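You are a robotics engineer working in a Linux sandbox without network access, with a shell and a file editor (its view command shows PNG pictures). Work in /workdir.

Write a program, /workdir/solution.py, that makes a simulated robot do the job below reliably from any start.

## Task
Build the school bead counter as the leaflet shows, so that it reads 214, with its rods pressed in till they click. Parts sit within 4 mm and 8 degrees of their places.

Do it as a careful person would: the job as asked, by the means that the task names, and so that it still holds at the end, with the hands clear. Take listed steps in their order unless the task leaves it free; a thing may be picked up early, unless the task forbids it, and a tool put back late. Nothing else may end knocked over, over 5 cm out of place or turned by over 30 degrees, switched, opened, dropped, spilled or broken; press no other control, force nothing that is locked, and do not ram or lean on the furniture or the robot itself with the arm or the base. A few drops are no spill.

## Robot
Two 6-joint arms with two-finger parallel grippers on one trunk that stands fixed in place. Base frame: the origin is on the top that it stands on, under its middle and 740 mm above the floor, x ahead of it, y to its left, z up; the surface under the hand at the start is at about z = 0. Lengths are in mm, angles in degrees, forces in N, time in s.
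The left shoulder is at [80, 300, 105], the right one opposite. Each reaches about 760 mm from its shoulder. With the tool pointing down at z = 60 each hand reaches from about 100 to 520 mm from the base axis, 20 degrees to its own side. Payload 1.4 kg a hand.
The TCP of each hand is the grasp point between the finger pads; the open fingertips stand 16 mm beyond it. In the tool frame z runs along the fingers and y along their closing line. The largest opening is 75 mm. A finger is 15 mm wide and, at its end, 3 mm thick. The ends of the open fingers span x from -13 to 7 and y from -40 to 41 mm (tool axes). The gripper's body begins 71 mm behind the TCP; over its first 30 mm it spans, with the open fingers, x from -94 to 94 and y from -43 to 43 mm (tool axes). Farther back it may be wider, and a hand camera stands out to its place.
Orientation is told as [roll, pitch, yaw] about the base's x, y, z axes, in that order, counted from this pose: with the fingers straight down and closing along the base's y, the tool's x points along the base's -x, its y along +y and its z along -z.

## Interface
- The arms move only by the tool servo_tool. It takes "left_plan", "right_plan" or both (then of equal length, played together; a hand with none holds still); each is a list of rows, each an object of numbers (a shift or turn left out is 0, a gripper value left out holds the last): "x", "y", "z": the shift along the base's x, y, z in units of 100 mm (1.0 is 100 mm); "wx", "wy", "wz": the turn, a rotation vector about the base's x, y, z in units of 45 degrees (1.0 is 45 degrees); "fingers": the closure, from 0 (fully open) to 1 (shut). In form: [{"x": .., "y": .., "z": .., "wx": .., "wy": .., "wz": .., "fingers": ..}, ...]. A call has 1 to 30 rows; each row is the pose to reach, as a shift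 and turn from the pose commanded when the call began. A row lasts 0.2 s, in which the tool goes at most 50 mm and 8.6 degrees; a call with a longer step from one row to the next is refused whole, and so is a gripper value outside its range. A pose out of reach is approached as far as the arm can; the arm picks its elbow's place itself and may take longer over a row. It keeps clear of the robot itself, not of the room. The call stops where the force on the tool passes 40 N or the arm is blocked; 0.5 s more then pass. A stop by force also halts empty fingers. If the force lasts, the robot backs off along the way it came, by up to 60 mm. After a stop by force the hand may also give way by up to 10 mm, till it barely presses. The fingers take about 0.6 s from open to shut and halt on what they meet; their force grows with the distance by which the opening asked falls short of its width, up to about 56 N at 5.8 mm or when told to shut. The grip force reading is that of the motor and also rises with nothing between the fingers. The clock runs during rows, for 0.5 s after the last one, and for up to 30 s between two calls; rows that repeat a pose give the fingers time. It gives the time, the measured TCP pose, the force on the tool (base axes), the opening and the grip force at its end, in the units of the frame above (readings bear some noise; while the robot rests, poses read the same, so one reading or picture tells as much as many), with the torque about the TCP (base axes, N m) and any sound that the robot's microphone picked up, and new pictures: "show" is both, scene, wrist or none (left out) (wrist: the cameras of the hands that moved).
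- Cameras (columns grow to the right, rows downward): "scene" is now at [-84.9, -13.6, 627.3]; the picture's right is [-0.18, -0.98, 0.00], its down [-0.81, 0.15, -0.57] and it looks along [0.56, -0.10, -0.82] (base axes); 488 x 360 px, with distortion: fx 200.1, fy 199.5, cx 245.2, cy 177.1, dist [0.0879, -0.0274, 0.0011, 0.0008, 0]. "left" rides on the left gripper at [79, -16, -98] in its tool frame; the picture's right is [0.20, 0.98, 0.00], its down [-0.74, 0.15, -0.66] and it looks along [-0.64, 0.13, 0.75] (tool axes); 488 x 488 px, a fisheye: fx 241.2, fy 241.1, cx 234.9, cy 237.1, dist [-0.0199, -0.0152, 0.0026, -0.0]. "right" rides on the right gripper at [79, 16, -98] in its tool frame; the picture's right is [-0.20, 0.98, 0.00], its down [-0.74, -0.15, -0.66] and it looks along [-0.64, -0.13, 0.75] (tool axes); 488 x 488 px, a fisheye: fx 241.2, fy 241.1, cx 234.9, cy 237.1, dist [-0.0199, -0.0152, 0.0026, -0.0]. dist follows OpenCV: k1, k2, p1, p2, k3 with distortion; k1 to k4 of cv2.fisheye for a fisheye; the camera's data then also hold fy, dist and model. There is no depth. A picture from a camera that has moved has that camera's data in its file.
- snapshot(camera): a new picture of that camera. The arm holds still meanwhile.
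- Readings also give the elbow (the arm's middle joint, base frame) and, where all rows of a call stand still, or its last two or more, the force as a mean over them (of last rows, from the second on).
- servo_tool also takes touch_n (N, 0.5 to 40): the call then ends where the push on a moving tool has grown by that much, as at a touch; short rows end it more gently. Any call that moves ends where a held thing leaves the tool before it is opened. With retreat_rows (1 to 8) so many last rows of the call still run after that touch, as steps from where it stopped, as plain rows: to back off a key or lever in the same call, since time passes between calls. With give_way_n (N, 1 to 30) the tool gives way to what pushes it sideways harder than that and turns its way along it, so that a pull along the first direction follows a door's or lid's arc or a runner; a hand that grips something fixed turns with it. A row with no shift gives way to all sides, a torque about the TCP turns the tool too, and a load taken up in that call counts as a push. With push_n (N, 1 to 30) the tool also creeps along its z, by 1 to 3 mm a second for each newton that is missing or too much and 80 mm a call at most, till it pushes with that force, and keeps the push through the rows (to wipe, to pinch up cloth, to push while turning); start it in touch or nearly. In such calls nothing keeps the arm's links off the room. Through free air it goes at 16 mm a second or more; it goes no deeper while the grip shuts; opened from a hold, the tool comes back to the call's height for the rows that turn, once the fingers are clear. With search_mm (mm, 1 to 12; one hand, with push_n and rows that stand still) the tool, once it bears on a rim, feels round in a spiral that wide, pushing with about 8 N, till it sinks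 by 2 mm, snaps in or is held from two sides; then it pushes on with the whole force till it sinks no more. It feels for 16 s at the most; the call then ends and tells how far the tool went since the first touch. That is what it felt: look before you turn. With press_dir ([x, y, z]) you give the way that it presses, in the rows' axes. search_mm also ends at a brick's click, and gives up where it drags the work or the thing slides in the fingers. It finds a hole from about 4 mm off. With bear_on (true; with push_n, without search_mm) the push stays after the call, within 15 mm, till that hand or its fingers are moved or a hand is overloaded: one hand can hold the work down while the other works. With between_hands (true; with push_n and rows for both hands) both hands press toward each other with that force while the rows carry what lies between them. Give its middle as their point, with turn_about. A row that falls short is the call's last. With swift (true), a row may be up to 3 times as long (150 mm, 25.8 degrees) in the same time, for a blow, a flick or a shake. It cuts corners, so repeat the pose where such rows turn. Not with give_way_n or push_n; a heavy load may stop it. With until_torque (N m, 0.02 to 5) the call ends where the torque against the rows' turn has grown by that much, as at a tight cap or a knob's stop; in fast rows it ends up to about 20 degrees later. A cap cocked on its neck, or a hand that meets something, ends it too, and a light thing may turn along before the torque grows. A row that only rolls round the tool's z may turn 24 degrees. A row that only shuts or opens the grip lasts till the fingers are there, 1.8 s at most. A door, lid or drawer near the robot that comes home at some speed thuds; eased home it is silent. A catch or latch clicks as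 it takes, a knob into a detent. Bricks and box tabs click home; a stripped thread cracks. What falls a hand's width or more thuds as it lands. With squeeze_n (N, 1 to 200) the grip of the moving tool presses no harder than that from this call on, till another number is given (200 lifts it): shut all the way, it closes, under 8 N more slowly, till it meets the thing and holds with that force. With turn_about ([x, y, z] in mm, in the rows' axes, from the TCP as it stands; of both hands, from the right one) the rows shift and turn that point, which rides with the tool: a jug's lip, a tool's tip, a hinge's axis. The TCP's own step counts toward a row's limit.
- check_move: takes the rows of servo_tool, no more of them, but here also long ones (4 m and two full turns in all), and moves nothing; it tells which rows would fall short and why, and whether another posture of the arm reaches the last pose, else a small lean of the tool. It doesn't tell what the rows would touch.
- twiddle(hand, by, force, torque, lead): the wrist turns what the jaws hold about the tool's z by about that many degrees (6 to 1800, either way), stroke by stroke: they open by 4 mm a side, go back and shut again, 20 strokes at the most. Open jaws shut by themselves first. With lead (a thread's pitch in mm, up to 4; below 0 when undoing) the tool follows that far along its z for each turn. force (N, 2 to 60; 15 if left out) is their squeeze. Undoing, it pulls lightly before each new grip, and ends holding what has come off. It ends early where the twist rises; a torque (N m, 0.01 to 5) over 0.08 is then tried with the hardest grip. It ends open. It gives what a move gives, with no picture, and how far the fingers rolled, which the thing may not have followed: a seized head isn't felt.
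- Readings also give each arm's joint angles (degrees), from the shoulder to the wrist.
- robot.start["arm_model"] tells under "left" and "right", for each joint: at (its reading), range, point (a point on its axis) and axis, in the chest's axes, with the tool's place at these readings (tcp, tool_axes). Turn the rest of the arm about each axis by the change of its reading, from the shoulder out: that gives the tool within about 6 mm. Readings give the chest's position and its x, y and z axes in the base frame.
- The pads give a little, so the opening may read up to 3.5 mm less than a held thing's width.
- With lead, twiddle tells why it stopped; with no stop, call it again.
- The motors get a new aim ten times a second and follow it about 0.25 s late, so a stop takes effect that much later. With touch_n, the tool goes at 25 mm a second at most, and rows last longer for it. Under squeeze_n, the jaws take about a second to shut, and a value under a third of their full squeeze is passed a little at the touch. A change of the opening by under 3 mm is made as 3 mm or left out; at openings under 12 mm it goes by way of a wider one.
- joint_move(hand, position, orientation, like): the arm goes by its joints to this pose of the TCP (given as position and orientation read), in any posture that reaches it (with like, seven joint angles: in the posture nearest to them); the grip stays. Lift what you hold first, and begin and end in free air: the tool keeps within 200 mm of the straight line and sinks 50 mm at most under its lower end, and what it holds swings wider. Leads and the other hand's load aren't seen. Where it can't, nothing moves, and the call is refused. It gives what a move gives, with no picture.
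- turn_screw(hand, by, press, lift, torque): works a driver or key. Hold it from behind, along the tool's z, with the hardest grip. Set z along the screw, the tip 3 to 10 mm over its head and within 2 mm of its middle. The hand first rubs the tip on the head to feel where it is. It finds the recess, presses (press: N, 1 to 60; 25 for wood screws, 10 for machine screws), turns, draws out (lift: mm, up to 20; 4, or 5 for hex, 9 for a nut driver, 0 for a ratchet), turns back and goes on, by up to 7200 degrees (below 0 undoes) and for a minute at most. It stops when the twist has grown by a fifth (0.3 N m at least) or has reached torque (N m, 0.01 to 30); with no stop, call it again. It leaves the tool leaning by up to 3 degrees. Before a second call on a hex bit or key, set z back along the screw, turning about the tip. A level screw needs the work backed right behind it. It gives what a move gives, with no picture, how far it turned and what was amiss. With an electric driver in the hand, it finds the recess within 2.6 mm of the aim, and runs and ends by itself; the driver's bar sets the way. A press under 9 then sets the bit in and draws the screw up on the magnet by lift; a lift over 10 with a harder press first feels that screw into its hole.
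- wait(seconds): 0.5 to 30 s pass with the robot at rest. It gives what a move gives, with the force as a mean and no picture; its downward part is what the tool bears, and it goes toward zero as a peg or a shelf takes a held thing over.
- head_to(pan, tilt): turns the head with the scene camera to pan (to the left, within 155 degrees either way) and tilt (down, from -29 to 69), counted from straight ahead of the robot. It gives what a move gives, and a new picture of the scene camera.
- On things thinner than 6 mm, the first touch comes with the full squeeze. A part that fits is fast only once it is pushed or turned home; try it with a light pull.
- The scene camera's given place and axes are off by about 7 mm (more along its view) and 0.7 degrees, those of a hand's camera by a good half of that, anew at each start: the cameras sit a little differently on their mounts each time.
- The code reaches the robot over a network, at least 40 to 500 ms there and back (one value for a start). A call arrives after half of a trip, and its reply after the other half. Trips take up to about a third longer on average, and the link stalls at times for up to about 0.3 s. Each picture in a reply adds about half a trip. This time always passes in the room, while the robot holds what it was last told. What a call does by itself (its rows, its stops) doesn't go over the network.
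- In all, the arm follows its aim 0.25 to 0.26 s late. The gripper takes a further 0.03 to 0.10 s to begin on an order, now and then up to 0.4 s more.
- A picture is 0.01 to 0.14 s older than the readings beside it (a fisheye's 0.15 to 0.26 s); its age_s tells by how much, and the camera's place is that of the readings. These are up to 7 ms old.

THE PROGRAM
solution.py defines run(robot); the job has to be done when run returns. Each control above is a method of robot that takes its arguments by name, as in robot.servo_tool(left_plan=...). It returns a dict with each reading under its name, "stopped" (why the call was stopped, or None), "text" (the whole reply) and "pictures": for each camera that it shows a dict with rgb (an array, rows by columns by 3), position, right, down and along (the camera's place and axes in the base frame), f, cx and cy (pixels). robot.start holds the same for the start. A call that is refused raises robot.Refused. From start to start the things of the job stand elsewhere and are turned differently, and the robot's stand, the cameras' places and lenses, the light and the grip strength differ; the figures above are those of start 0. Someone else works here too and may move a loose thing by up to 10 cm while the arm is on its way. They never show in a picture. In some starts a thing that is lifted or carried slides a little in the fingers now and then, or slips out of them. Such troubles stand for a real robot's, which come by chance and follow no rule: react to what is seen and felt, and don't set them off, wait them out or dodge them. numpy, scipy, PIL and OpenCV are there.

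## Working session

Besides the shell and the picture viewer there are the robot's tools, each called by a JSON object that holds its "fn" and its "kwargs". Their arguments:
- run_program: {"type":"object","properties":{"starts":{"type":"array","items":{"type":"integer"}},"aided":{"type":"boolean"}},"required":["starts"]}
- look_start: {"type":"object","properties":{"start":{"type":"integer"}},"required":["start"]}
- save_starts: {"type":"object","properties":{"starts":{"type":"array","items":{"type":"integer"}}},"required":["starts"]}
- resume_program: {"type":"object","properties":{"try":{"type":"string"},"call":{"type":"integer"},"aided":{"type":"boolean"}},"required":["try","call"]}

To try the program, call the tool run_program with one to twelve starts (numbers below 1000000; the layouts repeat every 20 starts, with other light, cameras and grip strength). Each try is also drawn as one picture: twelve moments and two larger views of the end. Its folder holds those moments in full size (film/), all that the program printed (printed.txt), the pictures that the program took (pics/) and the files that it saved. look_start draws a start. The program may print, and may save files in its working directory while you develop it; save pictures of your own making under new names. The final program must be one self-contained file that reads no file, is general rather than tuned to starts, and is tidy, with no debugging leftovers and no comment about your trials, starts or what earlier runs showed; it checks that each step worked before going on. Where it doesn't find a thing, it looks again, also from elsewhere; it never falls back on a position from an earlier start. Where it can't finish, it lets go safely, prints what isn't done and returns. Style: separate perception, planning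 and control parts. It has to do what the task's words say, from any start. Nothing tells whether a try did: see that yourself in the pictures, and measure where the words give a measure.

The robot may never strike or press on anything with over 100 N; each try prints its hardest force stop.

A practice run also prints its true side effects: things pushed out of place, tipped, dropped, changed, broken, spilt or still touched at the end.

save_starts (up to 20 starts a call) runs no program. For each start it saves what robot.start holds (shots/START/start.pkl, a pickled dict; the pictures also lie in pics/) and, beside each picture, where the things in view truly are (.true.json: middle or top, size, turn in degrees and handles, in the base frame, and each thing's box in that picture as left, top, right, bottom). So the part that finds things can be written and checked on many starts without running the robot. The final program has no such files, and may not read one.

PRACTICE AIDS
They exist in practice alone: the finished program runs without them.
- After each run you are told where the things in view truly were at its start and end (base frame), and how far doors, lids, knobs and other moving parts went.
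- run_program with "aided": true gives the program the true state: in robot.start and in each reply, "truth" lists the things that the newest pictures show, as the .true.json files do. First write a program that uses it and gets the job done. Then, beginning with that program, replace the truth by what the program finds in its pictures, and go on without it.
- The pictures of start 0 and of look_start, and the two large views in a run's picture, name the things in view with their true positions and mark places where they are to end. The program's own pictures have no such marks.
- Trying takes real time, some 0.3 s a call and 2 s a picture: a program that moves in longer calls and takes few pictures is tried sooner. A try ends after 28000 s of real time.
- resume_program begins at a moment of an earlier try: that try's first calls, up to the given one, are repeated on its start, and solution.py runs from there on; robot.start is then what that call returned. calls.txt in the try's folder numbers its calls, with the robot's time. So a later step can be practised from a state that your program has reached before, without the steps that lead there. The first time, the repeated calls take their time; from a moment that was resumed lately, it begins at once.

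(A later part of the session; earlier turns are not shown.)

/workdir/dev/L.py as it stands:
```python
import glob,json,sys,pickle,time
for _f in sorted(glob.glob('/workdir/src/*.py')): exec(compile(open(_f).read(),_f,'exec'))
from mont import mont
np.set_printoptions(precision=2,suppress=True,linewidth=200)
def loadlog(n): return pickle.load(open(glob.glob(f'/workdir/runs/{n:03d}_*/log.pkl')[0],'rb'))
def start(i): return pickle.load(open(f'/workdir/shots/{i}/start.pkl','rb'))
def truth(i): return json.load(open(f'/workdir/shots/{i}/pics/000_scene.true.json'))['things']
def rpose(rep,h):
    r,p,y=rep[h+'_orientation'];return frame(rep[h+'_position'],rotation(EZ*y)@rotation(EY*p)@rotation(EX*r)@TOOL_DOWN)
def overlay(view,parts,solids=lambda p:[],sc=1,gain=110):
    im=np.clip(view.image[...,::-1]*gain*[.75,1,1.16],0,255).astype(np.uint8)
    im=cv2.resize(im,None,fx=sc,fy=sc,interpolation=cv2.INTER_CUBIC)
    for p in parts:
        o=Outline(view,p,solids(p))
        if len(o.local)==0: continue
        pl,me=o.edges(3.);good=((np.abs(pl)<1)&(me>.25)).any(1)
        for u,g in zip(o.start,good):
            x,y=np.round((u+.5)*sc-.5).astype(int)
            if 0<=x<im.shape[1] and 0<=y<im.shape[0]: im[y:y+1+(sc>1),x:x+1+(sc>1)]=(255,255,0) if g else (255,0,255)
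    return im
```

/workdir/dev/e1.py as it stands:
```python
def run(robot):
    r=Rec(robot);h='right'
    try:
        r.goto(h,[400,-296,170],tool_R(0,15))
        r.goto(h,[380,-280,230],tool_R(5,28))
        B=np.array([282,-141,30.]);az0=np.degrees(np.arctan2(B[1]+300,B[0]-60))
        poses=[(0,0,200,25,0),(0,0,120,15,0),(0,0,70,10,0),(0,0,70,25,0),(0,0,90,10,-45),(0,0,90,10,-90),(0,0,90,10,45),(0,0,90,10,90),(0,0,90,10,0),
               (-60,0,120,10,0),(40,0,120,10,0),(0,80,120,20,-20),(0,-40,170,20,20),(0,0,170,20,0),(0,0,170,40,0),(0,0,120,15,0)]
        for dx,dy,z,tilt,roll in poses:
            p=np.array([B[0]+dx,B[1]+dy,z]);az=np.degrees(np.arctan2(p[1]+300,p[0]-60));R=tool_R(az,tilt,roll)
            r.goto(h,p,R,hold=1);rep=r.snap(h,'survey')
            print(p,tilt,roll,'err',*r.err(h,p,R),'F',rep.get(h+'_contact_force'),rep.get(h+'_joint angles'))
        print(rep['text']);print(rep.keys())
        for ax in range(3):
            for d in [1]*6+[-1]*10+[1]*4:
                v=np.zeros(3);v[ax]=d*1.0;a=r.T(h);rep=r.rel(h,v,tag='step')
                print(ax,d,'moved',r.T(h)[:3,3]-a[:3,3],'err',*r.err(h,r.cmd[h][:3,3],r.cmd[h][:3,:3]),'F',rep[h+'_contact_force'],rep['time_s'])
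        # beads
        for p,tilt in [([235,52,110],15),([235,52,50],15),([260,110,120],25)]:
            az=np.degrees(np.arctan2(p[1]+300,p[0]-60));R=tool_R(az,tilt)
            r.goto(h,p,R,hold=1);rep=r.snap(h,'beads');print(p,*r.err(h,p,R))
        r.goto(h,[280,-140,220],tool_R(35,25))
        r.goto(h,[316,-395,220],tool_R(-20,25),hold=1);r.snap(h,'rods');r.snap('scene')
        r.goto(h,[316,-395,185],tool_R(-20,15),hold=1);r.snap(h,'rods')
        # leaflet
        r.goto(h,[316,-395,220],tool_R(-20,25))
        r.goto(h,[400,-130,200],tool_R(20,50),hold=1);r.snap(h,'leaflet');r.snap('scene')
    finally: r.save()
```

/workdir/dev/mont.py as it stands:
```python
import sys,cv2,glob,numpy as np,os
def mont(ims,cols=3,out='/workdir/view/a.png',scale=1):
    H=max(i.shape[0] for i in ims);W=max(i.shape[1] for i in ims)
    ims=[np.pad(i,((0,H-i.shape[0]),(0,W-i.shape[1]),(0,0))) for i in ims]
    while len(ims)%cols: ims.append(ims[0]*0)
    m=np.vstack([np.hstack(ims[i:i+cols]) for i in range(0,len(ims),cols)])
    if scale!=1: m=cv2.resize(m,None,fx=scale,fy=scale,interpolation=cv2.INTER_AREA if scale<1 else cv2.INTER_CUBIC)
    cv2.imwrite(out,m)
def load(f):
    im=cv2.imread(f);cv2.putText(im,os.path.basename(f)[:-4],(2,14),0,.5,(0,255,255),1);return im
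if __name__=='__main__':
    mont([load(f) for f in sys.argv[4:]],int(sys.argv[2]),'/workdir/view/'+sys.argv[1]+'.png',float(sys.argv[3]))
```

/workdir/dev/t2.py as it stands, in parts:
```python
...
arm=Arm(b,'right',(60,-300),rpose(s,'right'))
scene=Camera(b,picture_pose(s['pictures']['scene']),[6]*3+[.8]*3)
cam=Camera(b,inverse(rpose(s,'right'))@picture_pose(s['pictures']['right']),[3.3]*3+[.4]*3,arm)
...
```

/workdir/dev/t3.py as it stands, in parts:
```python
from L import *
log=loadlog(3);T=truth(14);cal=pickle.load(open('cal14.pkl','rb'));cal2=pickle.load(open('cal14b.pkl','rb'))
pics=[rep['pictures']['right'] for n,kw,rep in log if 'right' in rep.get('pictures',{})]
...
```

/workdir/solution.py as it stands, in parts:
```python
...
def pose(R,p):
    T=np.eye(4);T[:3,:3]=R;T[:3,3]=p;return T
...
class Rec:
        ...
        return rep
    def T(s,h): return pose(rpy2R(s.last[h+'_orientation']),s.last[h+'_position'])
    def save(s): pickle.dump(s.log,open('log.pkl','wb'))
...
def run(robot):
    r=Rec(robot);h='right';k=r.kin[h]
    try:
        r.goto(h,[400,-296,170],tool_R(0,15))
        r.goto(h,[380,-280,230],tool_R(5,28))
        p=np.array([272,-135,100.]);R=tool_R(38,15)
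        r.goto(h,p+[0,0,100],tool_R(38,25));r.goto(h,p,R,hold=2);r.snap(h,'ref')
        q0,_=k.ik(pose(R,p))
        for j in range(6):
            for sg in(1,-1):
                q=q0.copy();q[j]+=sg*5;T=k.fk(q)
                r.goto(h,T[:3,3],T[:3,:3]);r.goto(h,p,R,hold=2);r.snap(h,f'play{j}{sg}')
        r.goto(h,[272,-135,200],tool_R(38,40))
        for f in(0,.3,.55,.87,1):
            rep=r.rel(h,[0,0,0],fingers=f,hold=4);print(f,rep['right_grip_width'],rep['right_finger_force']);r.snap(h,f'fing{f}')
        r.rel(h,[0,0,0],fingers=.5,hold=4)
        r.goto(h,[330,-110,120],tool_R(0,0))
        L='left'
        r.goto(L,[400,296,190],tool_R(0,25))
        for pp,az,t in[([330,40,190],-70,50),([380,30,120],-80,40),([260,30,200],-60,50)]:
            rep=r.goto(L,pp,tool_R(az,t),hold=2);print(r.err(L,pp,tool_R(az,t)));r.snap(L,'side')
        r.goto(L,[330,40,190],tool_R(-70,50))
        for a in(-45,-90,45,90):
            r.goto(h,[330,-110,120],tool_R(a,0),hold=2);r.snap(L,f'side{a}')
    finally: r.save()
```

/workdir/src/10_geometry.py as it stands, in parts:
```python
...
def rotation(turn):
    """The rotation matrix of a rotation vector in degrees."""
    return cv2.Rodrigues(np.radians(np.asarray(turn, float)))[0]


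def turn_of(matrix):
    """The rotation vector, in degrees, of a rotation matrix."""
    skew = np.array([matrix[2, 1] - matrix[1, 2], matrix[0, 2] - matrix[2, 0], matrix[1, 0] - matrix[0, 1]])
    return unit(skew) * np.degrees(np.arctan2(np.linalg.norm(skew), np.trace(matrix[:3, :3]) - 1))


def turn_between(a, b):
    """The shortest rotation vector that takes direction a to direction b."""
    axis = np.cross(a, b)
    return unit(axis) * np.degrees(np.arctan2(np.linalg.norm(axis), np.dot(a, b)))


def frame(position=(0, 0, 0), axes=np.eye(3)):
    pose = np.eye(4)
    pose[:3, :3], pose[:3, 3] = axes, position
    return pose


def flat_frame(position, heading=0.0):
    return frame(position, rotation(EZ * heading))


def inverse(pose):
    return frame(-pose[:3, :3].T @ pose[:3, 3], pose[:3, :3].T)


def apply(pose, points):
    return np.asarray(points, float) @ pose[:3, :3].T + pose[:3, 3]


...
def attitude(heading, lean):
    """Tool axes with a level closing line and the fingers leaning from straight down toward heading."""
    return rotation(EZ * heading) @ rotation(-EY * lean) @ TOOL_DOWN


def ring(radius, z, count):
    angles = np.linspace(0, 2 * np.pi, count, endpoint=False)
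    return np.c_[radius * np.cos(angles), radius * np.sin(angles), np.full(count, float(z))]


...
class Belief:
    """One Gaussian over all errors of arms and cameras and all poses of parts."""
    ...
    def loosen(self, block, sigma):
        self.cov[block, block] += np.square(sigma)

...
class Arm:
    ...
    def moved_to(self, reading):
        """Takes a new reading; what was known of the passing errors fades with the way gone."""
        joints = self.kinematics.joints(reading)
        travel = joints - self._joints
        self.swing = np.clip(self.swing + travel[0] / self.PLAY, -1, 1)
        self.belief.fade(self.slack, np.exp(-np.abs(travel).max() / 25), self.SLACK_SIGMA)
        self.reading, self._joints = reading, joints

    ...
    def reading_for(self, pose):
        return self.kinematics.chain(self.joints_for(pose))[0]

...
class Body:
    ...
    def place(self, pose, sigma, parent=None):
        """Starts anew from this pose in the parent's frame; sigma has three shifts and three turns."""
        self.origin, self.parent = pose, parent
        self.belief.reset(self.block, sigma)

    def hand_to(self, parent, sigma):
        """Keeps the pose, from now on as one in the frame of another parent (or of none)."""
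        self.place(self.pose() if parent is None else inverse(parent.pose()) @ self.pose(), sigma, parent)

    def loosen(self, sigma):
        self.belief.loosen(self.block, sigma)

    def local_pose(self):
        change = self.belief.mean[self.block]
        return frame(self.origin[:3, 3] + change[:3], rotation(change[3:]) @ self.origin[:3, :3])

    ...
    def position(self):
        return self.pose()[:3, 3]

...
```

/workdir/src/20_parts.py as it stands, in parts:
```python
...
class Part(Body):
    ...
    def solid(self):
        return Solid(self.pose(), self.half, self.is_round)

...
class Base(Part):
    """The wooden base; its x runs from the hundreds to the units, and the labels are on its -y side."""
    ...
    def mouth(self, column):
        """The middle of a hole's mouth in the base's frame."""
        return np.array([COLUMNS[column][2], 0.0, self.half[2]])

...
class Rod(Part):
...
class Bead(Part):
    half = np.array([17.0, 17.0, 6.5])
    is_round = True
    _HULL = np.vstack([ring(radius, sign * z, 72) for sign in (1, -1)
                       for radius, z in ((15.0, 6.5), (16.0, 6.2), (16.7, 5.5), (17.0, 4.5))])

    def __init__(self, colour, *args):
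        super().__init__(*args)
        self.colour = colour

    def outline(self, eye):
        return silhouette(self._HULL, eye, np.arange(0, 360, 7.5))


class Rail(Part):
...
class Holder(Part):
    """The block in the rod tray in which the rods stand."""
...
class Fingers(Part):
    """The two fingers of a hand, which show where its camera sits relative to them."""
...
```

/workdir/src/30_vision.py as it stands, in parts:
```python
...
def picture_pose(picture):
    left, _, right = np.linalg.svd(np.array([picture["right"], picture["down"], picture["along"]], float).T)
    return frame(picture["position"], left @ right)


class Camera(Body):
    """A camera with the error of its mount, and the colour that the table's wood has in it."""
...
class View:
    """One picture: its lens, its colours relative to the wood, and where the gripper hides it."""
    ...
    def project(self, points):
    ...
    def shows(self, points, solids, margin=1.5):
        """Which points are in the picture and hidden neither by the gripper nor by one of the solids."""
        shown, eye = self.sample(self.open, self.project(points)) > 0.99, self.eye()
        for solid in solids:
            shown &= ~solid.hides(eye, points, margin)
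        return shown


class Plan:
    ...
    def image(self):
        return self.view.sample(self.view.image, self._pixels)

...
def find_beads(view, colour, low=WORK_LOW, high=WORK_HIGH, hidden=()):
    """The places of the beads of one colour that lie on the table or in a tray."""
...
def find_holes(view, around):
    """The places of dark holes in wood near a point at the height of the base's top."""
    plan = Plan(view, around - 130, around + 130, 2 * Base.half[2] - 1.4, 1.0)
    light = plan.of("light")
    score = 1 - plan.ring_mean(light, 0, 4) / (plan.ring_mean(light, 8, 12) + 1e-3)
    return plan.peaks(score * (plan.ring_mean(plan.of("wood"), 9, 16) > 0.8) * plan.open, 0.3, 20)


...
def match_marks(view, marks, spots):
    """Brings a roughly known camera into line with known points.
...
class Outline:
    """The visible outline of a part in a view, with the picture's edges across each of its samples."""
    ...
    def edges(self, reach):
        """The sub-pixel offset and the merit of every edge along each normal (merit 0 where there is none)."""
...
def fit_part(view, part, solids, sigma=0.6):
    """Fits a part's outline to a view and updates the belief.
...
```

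View /workdir/view/z.png

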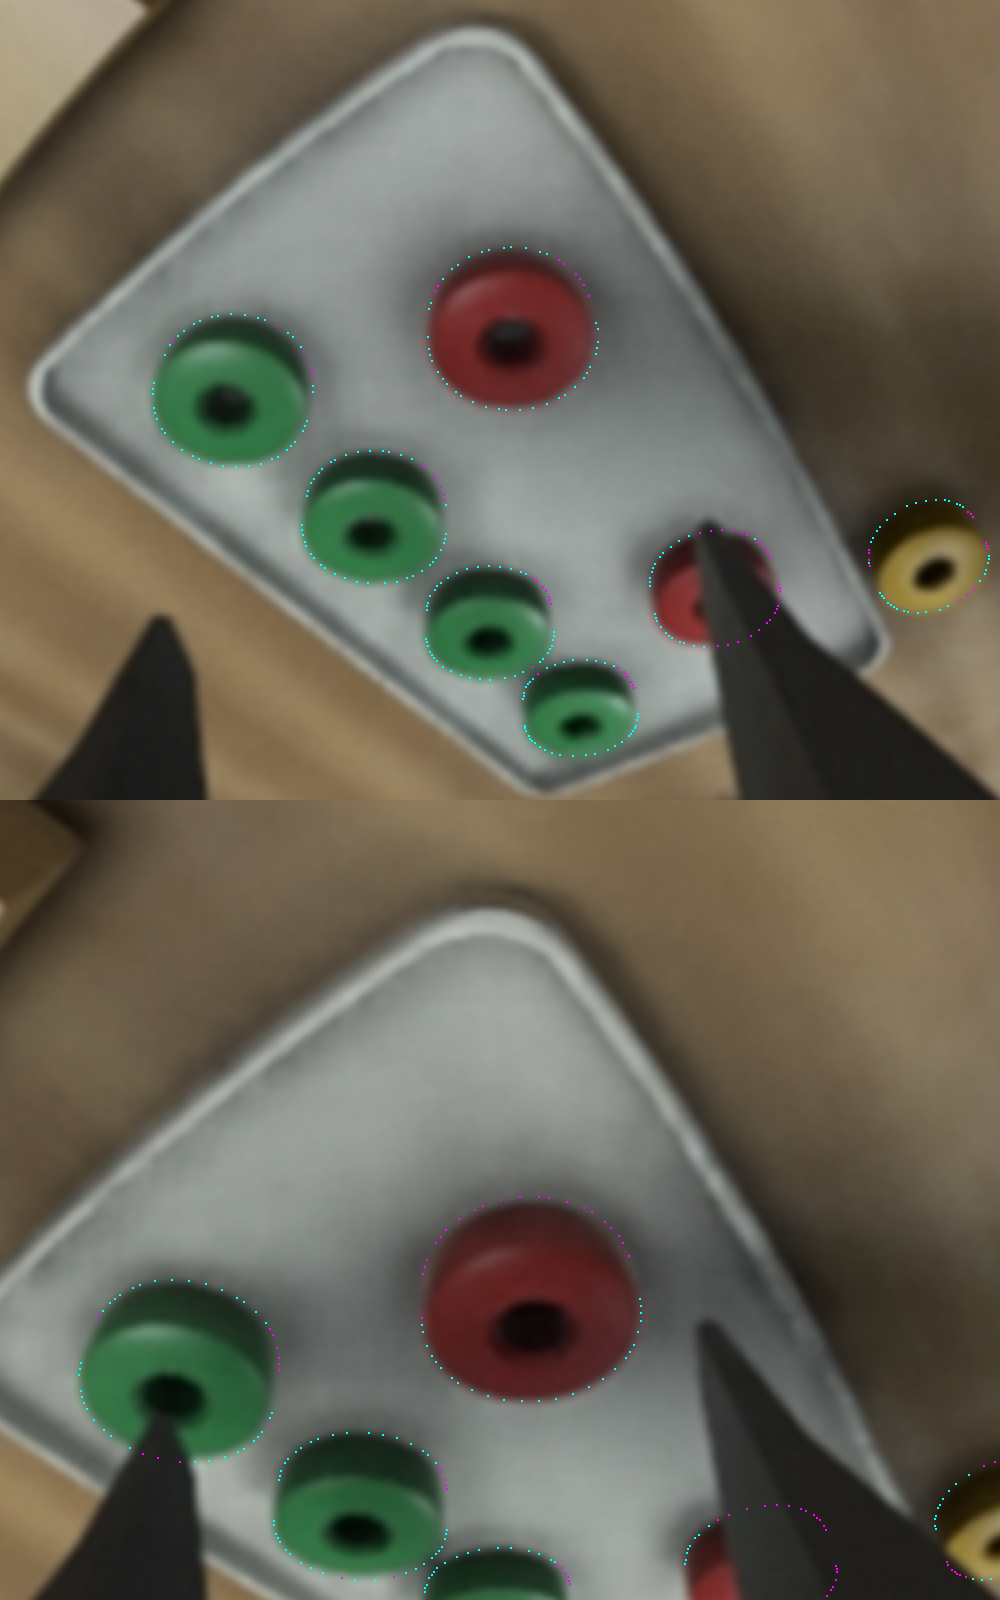

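```bash
cd /workdir/dev; cat > t5.py <<'EOF'
from L import *
log=loadlog(3);T=truth(14);cal2=pickle.load(open('cal14b.pkl','rb'))
pics=[rep['pictures']['right'] for n,kw,rep in log if 'right' in rep.get('pictures',{})]
B=flat_frame([282,-141,15],-87)
def hull(R,H,c): return np.vstack([ring(R-c+c*np.cos(a),s*(H-c+c*np.sin(a)),72) for s in(1,-1) for a in np.radians([0,22,45,68,90])])
for par in[(17,6.5,2),(17,6.5,3.5),(16.7,6.5,3),(16.5,6.5,2.5)]:
  Bead._HULL=hull(*par);D=[]
  for k,(q,T0,Tc,Tt,sd) in enumerate(cal2):
    if k not in(0,1,2,8,10,11,13,15,16,17,18): continue
    p=min(pics,key=lambda p:np.abs(picture_pose(p)-T0).sum())
    b=Belief();cam=Camera(b,Tc,[3]*3+[1]*3);v=View(p,cam);base=Base(b,B,[.3,.3,0,0,0,.3])
    beads=[Bead(t['name'].split()[0],b,frame(np.array(t['centre'])-[0,0,.5]),[.3,.3,0,0,0,0]) for t in T if t['name'].endswith(' bead')]
    for x in beads: x.least_support=0.
    r=fit_part(v,base,[])
    for x in beads: fit_part(v,x,[o.solid() for o in beads if o is not x],1.5)
    for x in beads:
        o=Outline(v,x,[])
        if len(o.local)<48 or x.colour=='yellow' or not v.shows(x.position()[None]+[0,0,6],[])[0]: continue
        pl,me=o.edges(4.);j=np.argmax(me*np.exp(-.5*(pl/2)**2),1);rows=np.arange(len(j));m=np.where(me[rows,j]>.3,pl[rows,j],np.nan)
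        D.append((np.linalg.norm(x.position()-v.eye()),m))
  for lo,hi in((0,240),(240,330),(330,500)):
    M=np.array([m for d,m in D if lo<d<hi]);print(par,lo,len(M),np.nanmedian(np.roll(M,2,1).reshape(len(M),12,4),axis=(0,2)))
EOF
python3 t5.py 2>&1 | tail -20
```

```text
(17, 6.5, 2) 0 13 [-0.46 -0.22 -0.07 -0.11 -0.46 -0.38 -0.49 -0.85 -1.44 -0.88 -0.66 -0.6 ]
(17, 6.5, 2) 240 23 [-0.15 -0.05 -0.1  -0.2  -0.58 -0.61 -0.85 -1.01 -1.17 -0.93 -0.46 -0.26]
(17, 6.5, 2) 330 30 [-0.03  0.03 -0.06 -0.12 -0.53 -0.66 -0.94 -1.19 -1.27 -0.63 -0.35 -0.1 ]
(17, 6.5, 3.5) 0 13 [ 0.08  0.16  0.12 -0.22 -0.47  0.05  0.27  0.06 -0.73 -0.28 -0.04  0.06]
(17, 6.5, 3.5) 240 23 [ 0.02  0.08 -0.01 -0.23 -0.35  0.05  0.02 -0.1  -0.49 -0.48 -0.09  0.03]
(17, 6.5, 3.5) 330 30 [ 0.02  0.03 -0.06 -0.19 -0.3  -0.11 -0.2  -0.38 -0.62 -0.38 -0.06  0.04]
(16.7, 6.5, 3) 0 13 [ 0.06  0.14  0.15 -0.   -0.35  0.11  0.3   0.15 -0.46  0.03  0.18  0.13]
(16.7, 6.5, 3) 240 23 [-0.02  0.04  0.06 -0.07 -0.23  0.07  0.01 -0.05 -0.34 -0.24  0.03  0.03]
(16.7, 6.5, 3) 330 30 [-0.03 -0.01 -0.02 -0.08 -0.22 -0.11 -0.18 -0.34 -0.51 -0.13  0.03  0.06]
(16.5, 6.5, 2.5) 0 13 [ 0.    0.09  0.14  0.12 -0.26  0.12  0.24  0.14 -0.37  0.2   0.23  0.14]
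(16.5, 6.5, 2.5) 240 23 [-0.08 -0.02  0.04 -0.02 -0.2   0.01 -0.05 -0.1  -0.27 -0.12  0.09  0.02]
(16.5, 6.5, 2.5) 330 30 [-0.05 -0.03 -0.03 -0.01 -0.19 -0.15 -0.25 -0.4  -0.51 -0.09  0.07  0.07]
```

```bash
cd /workdir; python3 - <<'EOF'
f='/workdir/src/20_parts.py';s=open(f).read()
old=s[s.index("    _HULL = np.vstack([ring(radius, sign * z, 72)"):s.index("    def __init__(self, colour, *args):")]
s=s.replace(old,"""    _HULL = np.vstack([ring(13.6 + 3.2 * np.cos(angle), sign * (3.3 + 3.2 * np.sin(angle)), 72)
                       for sign in (1, -1) for angle in np.linspace(0, np.pi / 2, 5)])

""")
open(f,'w').write(s)
EOF
cat > dev/x.py <<'EOF'
import pickle,time
np.set_printoptions(precision=1,suppress=True,linewidth=200)
class Logged:
    def __init__(s,robot): s._r=robot;s.start=robot.start;s.Refused=robot.Refused;s.log=[('start',{},robot.start)]
    def __getattr__(s,name):
        def call(**kw):
            rep=getattr(s._r,name)(**kw);s.log.append((name,kw,rep));return rep
        return call
    def save(s): pickle.dump(s.log,open('log.pkl','wb'))
def rpose(rep,h):
    r,p,y=rep[h+'_orientation'];return frame(rep[h+'_position'],rotation(EZ*y)@rotation(EY*p)@rotation(EX*r)@TOOL_DOWN)
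def overlay(view,parts,solids=lambda p:[],sc=1,gain=110):
    im=np.clip(view.image[...,::-1]*gain*[.75,1,1.16],0,255).astype(np.uint8)
    im=cv2.resize(im,None,fx=sc,fy=sc,interpolation=cv2.INTER_CUBIC)
    for p in parts:
        o=Outline(view,p,solids(p))
        if len(o.local)==0: continue
        pl,me=o.edges(3.);good=((np.abs(pl)<1)&(me>.25)).any(1)
        for u,g in zip(o.start,good):
            x,y=np.round((u+.5)*sc-.5).astype(int)
            if 0<=x<im.shape[1] and 0<=y<im.shape[0]: im[y:y+1+(sc>1),x:x+1+(sc>1)]=(255,255,0) if g else (255,0,255)
    return im
class H:
    def __init__(s,robot,b,side):
        s.r=robot;s.side=side;st=robot.start
        s.arm=Arm(b,side,(60,300 if side=='left' else -300),rpose(st,side))
        s.cam=Camera(b,inverse(rpose(st,side))@picture_pose(st['pictures'][side]),[3.3,2.5,3.3]+[.4]*3,s.arm);s.fing=Fingers(b,s.arm)
        s.arm.opening=st[side+'_grip_width'];print('fingers',fit_part(View(st['pictures'][side],s.cam,s.fing),s.fing,[]))
    def take(s,rep):
        s.arm.moved_to(rpose(rep,s.side));s.arm.opening=rep[s.side+'_grip_width'];s.force=np.array(rep[s.side+'_contact_force']);s.rep=rep
        if rep['stopped']: print('STOP',rep['stopped'])
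        return rep
    def rel(s,dp=(0,0,0),dw=(0,0,0),fingers=None,step=35,hold=0,**kw):
        dp=np.array(dp,float);dw=np.array(dw,float)
        n=int(max(1,np.ceil(np.linalg.norm(dp)/step),np.ceil(np.linalg.norm(dw)/7)));rows=[]
        for i in list(range(1,n+1))+[n]*hold:
            row=dict(zip(('x','y','z','wx','wy','wz'),map(float,np.r_[dp*i/n/100,dw*i/n/45])))
            if fingers is not None: row['fingers']=fingers
            rows.append(row)
        return s.take(s.r.servo_tool(**{s.side+'_plan':rows},**kw))
    def err(s,T):
        G=s.arm.reading_for(T);C=s.arm.reading
        return G[:3,3]-C[:3,3],turn_of(G[:3,:3]@C[:3,:3].T)
    def go(s,T,**kw): return s.rel(*s.err(T),**kw)
    def to(s,p,heading,lean,**kw): return s.go(frame(p,attitude(heading,lean)),**kw)
    def fine(s,T,tol=.6,n=5):
        for i in range(n):
            d,w=s.err(T)
            if np.linalg.norm(d)<tol and np.linalg.norm(w)<.6: break
            s.rel(d,w)
        print('  fine',i,*s.err(T))
    def view(s): return View(s.r.snapshot(camera=s.side)['pictures'][s.side],s.cam,s.fing)
    def say(s,tag): print(tag,'p',s.arm.pose()[:3,3],'F',s.force,'w',s.arm.opening,s.rep[s.side+'_finger_force'],[l for l in s.rep['text'].split('\n') if not l.startswith(('left','right','chest','head','time'))])
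EOF
cat > dev/e3.py <<'EOF'
def run(robot):
    robot=Logged(robot)
    try: main(robot)
    finally: robot.save()
def main(robot):
    b=Belief();R=H(robot,b,'right');Lh=H(robot,b,'left');cnt=[0]
    base=Base(b,flat_frame([282,-141,15],-87),[1,1,0,0,0,.3])
    beads=[Bead(c,b,frame([x,y,z]),[1,1,0,0,0,0]) for c,x,y,z in[('red',235,52,10.5),('red',235,148,10.5),('yellow',178,176,6.5),('green',291,28,10.5),('green',291,76,10.5),('green',291,124,10.5),('green',291,172,10.5)]]
    holder=Holder(b,flat_frame([316,-395,17],-88),[1,1,.3,0,0,.5]);rail=Rail(b,flat_frame([244,-398,13],-88),[1,1,0,0,0,.5])
    rods=[Rod(b,frame([x,y,81]),[1,1,.3,.7,.7,0]) for x,y in[(314,-340),(316,-395),(318,-450)]]
    parts=[base,holder,rail]+beads+rods
    sol=lambda p:[o.solid() for o in parts if o is not p]
    def look(which,tag,v=None):
        v=v or R.view();out=[]
        for p in which:
            r=fit_part(v,p,sol(p),1.2 if isinstance(p,Bead) else .6);out.append('-' if r is None else f'{"FT"[r]}{p.support:.2f}')
        cnt[0]+=1;print(cnt[0],tag,len(robot.log),out);cv2.imwrite(f'o{cnt[0]:02d}_{tag}.png',overlay(v,which,sol,2))
    R.rel([0,0,54],[0,-15,0]);R.to([380,-280,230],5,28);R.to([282,-141,200],35,25)
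    v=R.view()
    marks=[('hole',base,base.mouth(k)-1.4*EZ) for k in range(3)]+[(x.colour,x,np.zeros(3)) for x in beads]
    spots=[('hole',v.project(q)) for q in find_holes(v,base.position())]+[(c,v.project(q)) for c in('red','yellow','green') for q in find_beads(v,c)]
    print(match_marks(v,marks,spots));look([base]+beads,'base',v)
    R.to([282,-141,110],10,20);look([base]+beads,'base')
    R.to([290,-200,215],10,25);R.to([316,-395,215],-10,25);look([rail,holder]+rods,'tray')
    for k,rod in enumerate(rods):
        hd=-2
        top=rod.position()+75*EZ
        R.to(top+[0,0,40],hd,20,fingers=.55);look([rail,holder]+rods[k:],'over')
        print('rod',rod.position(),rod.pose()[:3,2]*57.3)
        g=apply(rod.pose(),[0,0,45]);T=frame(g,attitude(hd,20));R.go(T,step=20);R.fine(T,1.);look([holder,rod],'around');R.say('before')
        R.rel(fingers=1);R.say('shut');rod.hand_to(R.arm,[1.5,1.5,1,1.5,1.5,0]);look([holder,rod],'held');print(rod.local_pose()[:3,3],rod.local_pose()[:3,2]*57.3)
        R.rel([0,0,42],step=12);R.say('lifted');rod.loosen([.5,.5,.5,1,1,0]);look([holder,rod],'lifted');print(rod.local_pose()[:3,3],rod.local_pose()[:3,2]*57.3)
        z=R.arm.pose()[2,3]+5
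        R.to([350,g[1],z],hd,20);R.to([355,-250,z],10,20)
        m=apply(base.pose(),base.mouth(k));R.to([m[0]+10,m[1],z],10,20)
        def goal(gap):
            A=attitude(10,20);ax=A@rod.local_pose()[:3,2];A=rotation(turn_between(ax,EZ))@A
            return frame(apply(base.pose(),base.mouth(k))+gap*EZ-A@apply(rod.local_pose(),[0,0,-75]),A)
        for gap in(12,6):
            R.fine(goal(gap));rod.loosen([.3,.3,.3,.3,.3,0]);look([base,rod],f'gap{gap}');print('  tip-mouth',apply(rod.pose(),[0,0,-75])-apply(base.pose(),base.mouth(k)),rod.local_pose()[:3,3],rod.local_pose()[:3,2]*57.3)
        R.fine(goal(3),.5);R.say('above')
        if k==0:
            for i in range(15):
                R.rel([0,0,-3]);R.say(f'down{i} tip {apply(rod.pose(),[0,0,-75])-m}')
                if R.force[2]>30: break
        elif k==1:
            R.rel([0,0,-16],step=4,touch_n=8);R.say(f'in tip {apply(rod.pose(),[0,0,-75])-m}')
            R.rel(hold=14,push_n=28,press_dir=[0,0,-1]);R.say(f'push tip {apply(rod.pose(),[0,0,-75])-m}')
        else:
            R.rel([0,0,-16],step=4);R.say(f'in tip {apply(rod.pose(),[0,0,-75])-m}')
            R.rel([0,0,-25],step=3,touch_n=30);R.say(f'push tip {apply(rod.pose(),[0,0,-75])-m}')
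        rod.loosen([.3,.3,2,1,1,0]);look([base,rod],'pressed');print(apply(rod.pose(),[0,0,-75])-m)
        R.rel(fingers=.55);R.say('open')
        base.rods[k]=rod;rod.place(frame(base.mouth(k)+51*EZ),[.3,.3,3,.7,.7,0],base)
        R.rel([0,0,70],step=20);look([base,rod],'left');print(rod.local_pose()[:3,3],rod.local_pose()[:3,2]*57.3)
EOF
cat > dev/mk.sh <<'EOF'
#!/bin/bash
cd /workdir; cat src/10*.py src/20*.py src/30*.py dev/x.py dev/$1.py > solution.py; python3 -m py_compile solution.py
EOF
chmod +x dev/mk.sh; dev/mk.sh e3
```

```text
(no output)
```

{"fn": "run_program", "kwargs": {"starts": [14], "aided": true}}

```text
start 14: the program ran to its end; ended at 123 s after 131 calls; force stops 0; side effects: none; picture: runs/005_start14/film.png
truly, at the start (base frame, mm): bead counter base middle [282.0, -141.0, 15.0], turned -87.0 degrees; red bead middle [235.0, 148.0, 11.0], turned -90.0 degrees; red bead middle [235.0, 52.0, 11.0], turned -90.0 degrees; yellow bead middle [178.0, 176.0, 7.0], turned 161.0 degrees; green bead middle [291.0, 172.0, 11.0], turned -90.0 degrees; green bead middle [291.0, 124.0, 11.0], turned -90.0 degrees; green bead middle [291.0, 76.0, 11.0], turned -90.0 degrees; green bead middle [291.0, 28.0, 11.0], turned -90.0 degrees; blue top rail middle [244.0, -398.0, 13.0], turned -88.0 degrees; wooden counter rod middle [314.0, -340.0, 81.0], turned -88.0 degrees; wooden counter rod middle [316.0, -395.0, 81.0], turned -88.0 degrees; wooden counter rod middle [318.0, -450.0, 81.0], turned -88.0 degrees; teal t-shirt middle [327.0, 369.0, 37.0], its own corners (two of the hem, then the upper outer ends) [[327.0, 289.0, 2.0], [316.0, 363.0, 1.0], [421.0, 418.0, 1.0], [244.0, 315.0, 1.0]], the middle of its top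 edge [341.0, 453.0, 5.0], 19% lying open; white rod tray middle [276.0, -397.0, 15.0], turned -88.0 degrees; bead counter leaflet middle [617.0, -149.0, 133.0], turned -88.0 degrees; white bead tray middle [263.0, 100.0, 7.0], turned -90.0 degrees
truly, at the end (base frame, mm): bead counter base middle [296.0, -220.0, 15.0], turned -86.0 degrees; red bead middle [235.0, 148.0, 11.0], turned -90.0 degrees; red bead middle [235.0, 52.0, 11.0], turned -90.0 degrees; yellow bead middle [178.0, 176.0, 7.0], turned 161.0 degrees; green bead middle [291.0, 172.0, 11.0], turned -90.0 degrees; green bead middle [291.0, 124.0, 11.0], turned -90.0 degrees; green bead middle [291.0, 76.0, 11.0], turned -90.0 degrees; green bead middle [291.0, 28.0, 11.0], turned -90.0 degrees; blue top rail middle [244.0, -434.0, 13.0], turned -91.0 degrees; wooden counter rod middle [292.0, -160.0, 91.0], turned -68.0 degrees; wooden counter rod middle [296.0, -222.0, 85.0], turned -67.0 degrees; wooden counter rod middle [316.0, -491.0, 81.0], turned -91.0 degrees; teal t-shirt middle [327.0, 369.0, 37.0], its own corners (two of the hem, then the upper outer ends) [[327.0, 289.0, 2.0], [316.0, 363.0, 1.0], [421.0, 418.0, 1.0], [244.0, 315.0, 1.0]], the middle of its top edge [341.0, 453.0, 5.0], 19% lying open; white bead tray middle [263.0, 100.0, 7.0], turned -90.0 degrees; white rod tray middle [276.0, -435.0, 15.0], turned -90.0 degrees; sealed plug carton middle [628.0, 475.0, 45.0], turned -84.0 degrees
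T0.82']
[-60.1   0.2  67. ] [ 0.   0.4 57.3]
12 over 62 ['T0.91', 'T0.98', 'T0.84', 'T0.89']
rod [ 315.9 -394.7   81.1] [ 0.5 -0.2 57.3]
  fine 4 [ 0.1  0.8 -0.5] [0.2 0.1 0.3]
13 around 69 ['T0.98', 'T0.91']
before p [ 315.1 -396.1  126.4] F [0.4 0.1 0.8] w 33.7 0.1 []
shut p [ 315.2 -395.8  126.4] F [-0.2  0.2 -0.3] w 8.7 50.6 []
14 held 71 ['T1.00', 'T0.80']
[14.9  0.5 42.8] [-19.6  -0.6 -53.9]
lifted p [ 314.8 -395.8  167.4] F [-0.9  0.6 -0.7] w 8.7 50.7 []
15 lifted 73 ['T1.00', 'T0.84']
[14.9  0.5 43. ] [-19.   -0.3 -54.1]
  fine 4 [ 0.8 -0.7  0.4] [ 0.  -0.1 -0.1]
16 gap12 82 ['T1.00', 'T0.55']
  tip-mouth [-1.3  0.1 11.1] [14.8  0.3 43.3] [-19.6  -0.3 -53.8]
  fine 3 [-0.2  0.1  0.4] [-0.   0.1  0.1]
17 gap6 86 ['T1.00', 'T0.55']
  tip-mouth [ 0.  -0.4  5.2] [14.3  0.1 43.7] [-20.1  -0.4 -53.7]
  fine 4 [ 1.1 -0.3  0.4] [ 0.  -0.  -0.1]
above p [ 278.9 -142.   153.5] F [-0.2  0.2 -0.7] w 8.7 50.9 []
in tip [ 1.2 -0.  -7.8] p [ 280.1 -142.2  143.1] F [-0.3  0.2  4.4] w 8.7 50.9 []
push tip [ 21.4   6.2 -27.4] p [ 289.4 -140.6  122.6] F [-5.7 -4.  25.3] w 8.7 50.8 ['heard: snap']
18 pressed 94 ['F0.23', 'T1.00']
[ 18.1   0.7 -21.8]
open p [ 284.  -141.8   92.1] F [-1.1 -1.   5.1] w 33.7 0.2 []
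19 left 97 ['T1.00', 'T0.77']
[-0.3  0.2 69.7] [-0.   0.6 57.3]
20 over 99 ['F0.47', 'T0.54', 'F0.11']
rod [ 317.8 -449.8   81. ] [ 0.5 -0.2 57.3]
  fine 1 [-0.2  0.4 -0.1] [ 0.1  0.4 -0.2]
21 around 102 ['T0.48', 'F0.09']
before p [ 317.7 -449.2  125.6] F [-0.6  1.2 -0.4] w 33.7 0.2 []
shut p [ 317.9 -449.7  125.7] F [1.  0.3 0.1] w 0.0 39.0 []
22 held 104 ['T0.43', 'F0.13']
[15.6 -0.1 41.9] [-20.3  -0.1 -53.6]
lifted p [ 317.2 -449.8  167.2] F [-0.3  0.2 -1.6] w 0.0 39.3 []
23 lifted 106 ['T0.43', 'F0.11']
[15.6 -0.1 41.9] [-20.3  -0.1 -53.6]
  fine 4 [-0.9  0.1 -0.9] [-0.1  0.1  0.2]
24 gap12 115 ['F0.36', 'F0.00']
  tip-mouth [ 0.9  0.1 12.8] [15.6 -0.1 41.9] [-20.3  -0.1 -53.6]
  fine 4 [-0.3 -0.6 -0.7] [ 0.1  0.2 -0.1]
25 gap6 121 ['F0.30', 'F0.00']
  tip-mouth [0.4 0.3 6.6] [15.6 -0.1 41.9] [-20.3  -0.1 -53.6]
  fine 4 [-0.3  0.6  0.9] [-0.   0.1  0.2]
above p [ 285.5 -202.4  151.7] F [-0.7 -0.9 -0.7] w 0.0 39.3 []
in tip [ -0.6  -0.5 -12.4] p [ 285.4 -202.2  137.3] F [-0.2 -0.4  1. ] w 0.0 39.2 []
push tip [ -0.8  -0.3 -36.8] p [ 285.1 -202.2  112.9] F [0.5 1.  0.2] w 0.0 39.6 []
26 pressed 129 ['F0.37', 'F0.00']
[ -0.8  -0.3 -36.8]
open p [ 285.1 -201.3  112.1] F [0.4 0.9 1.2] w 33.5 0.0 []
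27 left 132 ['F0.39', 'F0.09']
[60.  0. 66.] [ 0.   0.  57.3]
```

```bash
cd /workdir/runs/005_start14; head -70 printed.txt | cut -c1-220; ls
```

```text
fingers True
fingers True
10
1 base 5 ['T1.00', 'T1.00', 'T1.00', 'T0.73', 'T0.98', 'T0.89', 'T0.88', 'T0.85']
2 base 7 ['T0.98', 'T1.00', '-', '-', 'T0.96', 'T0.90', 'T0.83', 'T0.94']
3 tray 10 ['T0.95', 'T0.97', 'T0.69', 'T0.79', 'T0.91']
4 over 12 ['T0.93', 'T1.00', 'T0.66', 'T0.74', 'T0.79']
rod [ 315.1 -340.    80.8] [-0.6  0.1 57.3]
  fine 4 [-0.1  0.3  0.4] [ 0.1 -0.   0.2]
5 around 18 ['T1.00', 'T0.73']
before p [ 314.9 -340.1  125.2] F [-0.3 -0.2  0. ] w 34.0 0.1 []
shut p [ 314.9 -340.1  125.3] F [0.  0.2 1. ] w 8.5 51.1 []
6 held 20 ['T1.00', 'T0.69']
[13.9 -0.3 42.2] [-19.   -0.3 -54.1]
lifted p [ 315.7 -340.9  168.1] F [-0.9  0.4 -0.6] w 8.5 51.1 []
7 lifted 22 ['T0.94', 'T0.74']
[14.3 -0.2 42.9] [-20.6  -0.7 -53.5]
  fine 4 [ 0.4 -0.1 -0.2] [-0.   0.3 -0. ]
8 gap12 30 ['T0.99', 'T0.88']
  tip-mouth [-0.1 -0.3 11.8] [13.5 -0.6 43.9] [-21.8  -0.7 -53. ]
  fine 4 [ 0.2 -0.7  0.4] [-0.1  0.2 -0.2]
9 gap6 36 ['T0.99', 'T0.89']
  tip-mouth [-0.   0.9  4.4] [12.8 -0.8 44.9] [-22.4  -0.6 -52.8]
  fine 4 [ 0.4 -0.2  0.4] [-0.1  0.1 -0.1]
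above p [272.1 -81.7 153.8] F [-0.5 -1.  -0.4] w 8.5 51.0 []
down0 tip [0.6 1.1 1.5] p [272.8 -81.1 152.8] F [-0.1 -1.2 -0.1] w 8.5 50.9 []
down1 tip [-0.1  0.6 -2.7] p [272.5 -81.4 148.6] F [0.6 0.2 0.8] w 8.5 51.1 []
down2 tip [ 0.7  0.9 -4.3] p [273.1 -81.1 147. ] F [0.9 0.4 0.9] w 8.5 50.7 []
down3 tip [ 1.7  0.1 -6. ] p [273.4 -81.8 145.2] F [-0.8 -0.9  0.4] w 8.5 51.2 []
down4 tip [ 1.3  0.2 -8. ] p [273.1 -81.9 143.2] F [-0.5  0.7  3.3] w 8.5 50.8 []
down5 tip [ 1.2 -0.  -8.9] p [273.  -82.1 142.3] F [0.5 0.6 3.2] w 8.5 51.2 []
down6 tip [ 1.   0.3 -9.8] p [272.8 -81.9 141.4] F [ 0.2 -0.4  7. ] w 8.5 51.4 []
down7 tip [  1.2   0.1 -10.1] p [272.5 -82.6 141.1] F [ 0.1 -0.4  6.8] w 8.5 50.9 []
down8 tip [  2.9   0.6 -14.3] p [273.5 -82.3 136.9] F [-0.2  0.   4.5] w 8.7 50.6 []
down9 tip [  2.8   0.5 -14.6] p [273.5 -82.3 136.6] F [ 0.  -0.2  7.1] w 8.7 51.1 []
down10 tip [  3.    0.7 -15. ] p [273.1 -82.8 136.2] F [-0.2 -1.1  7.7] w 8.7 51.5 []
down11 tip [  3.1   1.1 -15.2] p [273.1 -82.7 135.9] F [-0.3 -0.9  9. ] w 8.7 50.2 []
down12 tip [  4.9   2.3 -16.1] p [273.9 -82.2 135. ] F [-0.2 -1.1 10.7] w 8.7 51.1 []
down13 tip [  6.9   2.9 -17.8] p [274.9 -82.1 133.2] F [-0.4 -2.1 11.8] w 8.7 50.9 []
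down14 tip [  8.    3.2 -18.9] p [275.6 -81.8 132. ] F [-0.6 -1.3 13. ] w 8.7 51.0 []
10 pressed 57 ['T0.96', 'T1.00']
[  9.5   0.3 -16.1]
open p [274.2 -84.4 114.4] F [-0.5  1.  -0.5] w 33.7 0.0 []
11 left 60 ['T0.98', 'T0.82']
[-60.1   0.2  67. ] [ 0.   0.4 57.3]
12 over 62 ['T0.91', 'T0.98', 'T0.84', 'T0.89']
rod [ 315.9 -394.7   81.1] [ 0.5 -0.2 57.3]
  fine 4 [ 0.1  0.8 -0.5] [0.2 0.1 0.3]
13 around 69 ['T0.98', 'T0.91']
before p [ 315.1 -396.1  126.4] F [0.4 0.1 0.8] w 33.7 0.1 []
shut p [ 315.2 -395.8  126.4] F [-0.2  0.2 -0.3] w 8.7 50.6 []
14 held 71 ['T1.00', 'T0.80']
[14.9  0.5 42.8] [-19.6  -0.6 -53.9]
lifted p [ 314.8 -395.8  167.4] F [-0.9  0.6 -0.7] w 8.7 50.7 []
15 lifted 73 ['T1.00', 'T0.84']
[14.9  0.5 43. ] [-19.   -0.3 -54.1]
  fine 4 [ 0.8 -0.7  0.4] [ 0.  -0.1 -0.1]
16 gap12 82 ['T1.00', 'T0.55']
  tip-mouth [-1.3  0.1 11.1] [14.8  0.3 43.3] [-19.6  -0.3 -53.8]
  fine 3 [-0.2  0.1  0.4] [-0.   0.1  0.1]
17 gap6 86 ['T1.00', 'T0.55']
  tip-mouth [ 0.  -0.4  5.2] [14.3  0.1 43.7] [-20.1  -0.4 -53.7]
  fine 4 [ 1.1 -0.3  0.4] [ 0.  -0.  -0.1]
above p [ 278.9 -142.   153.5] F [-0.2  0.2 -0.7] w 8.7 50.9 []
in tip [ 1.2 -0.  -7.8] p [ 280.1 -142.2  143.1] F [-0.3  0.2  4.4] w 8.7 50.9 []
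push tip [ 21.4   6.2 -27.4] p [ 289.4 -140.6  122.6] F [-5.7 -4.  25.3] w 8.7 50.8 ['heard: snap']
18 pressed 94 ['F0.23', 'T1.00']
[ 18.1   0.7 -21.8]
open p [ 284.  -141.8   92.1] F [-1.1 -1.   5.1] w 33.7 0.2 []
19 left 97 ['T1.00', 'T0.77']
calls.txt
film
film.png
log.pkl
o01_base.png
o02_base.png
o03_tray.png
o04_over.png
o05_around.png
o06_held.png
o07_lifted.png
o08_gap12.png
o09_gap6.png
o10_pressed.png
o11_left.png
o12_over.png
o13_around.png
o14_held.png
o15_lifted.png
o16_gap12.png
o17_gap6.png
o18_pressed.png
o19_left.png
o20_over.png
o21_around.png
o22_held.png
o23_lifted.png
o24_gap12.png
o25_gap6.png
o26_pressed.png
o27_left.png
pics
printed.txt
solution.py
```

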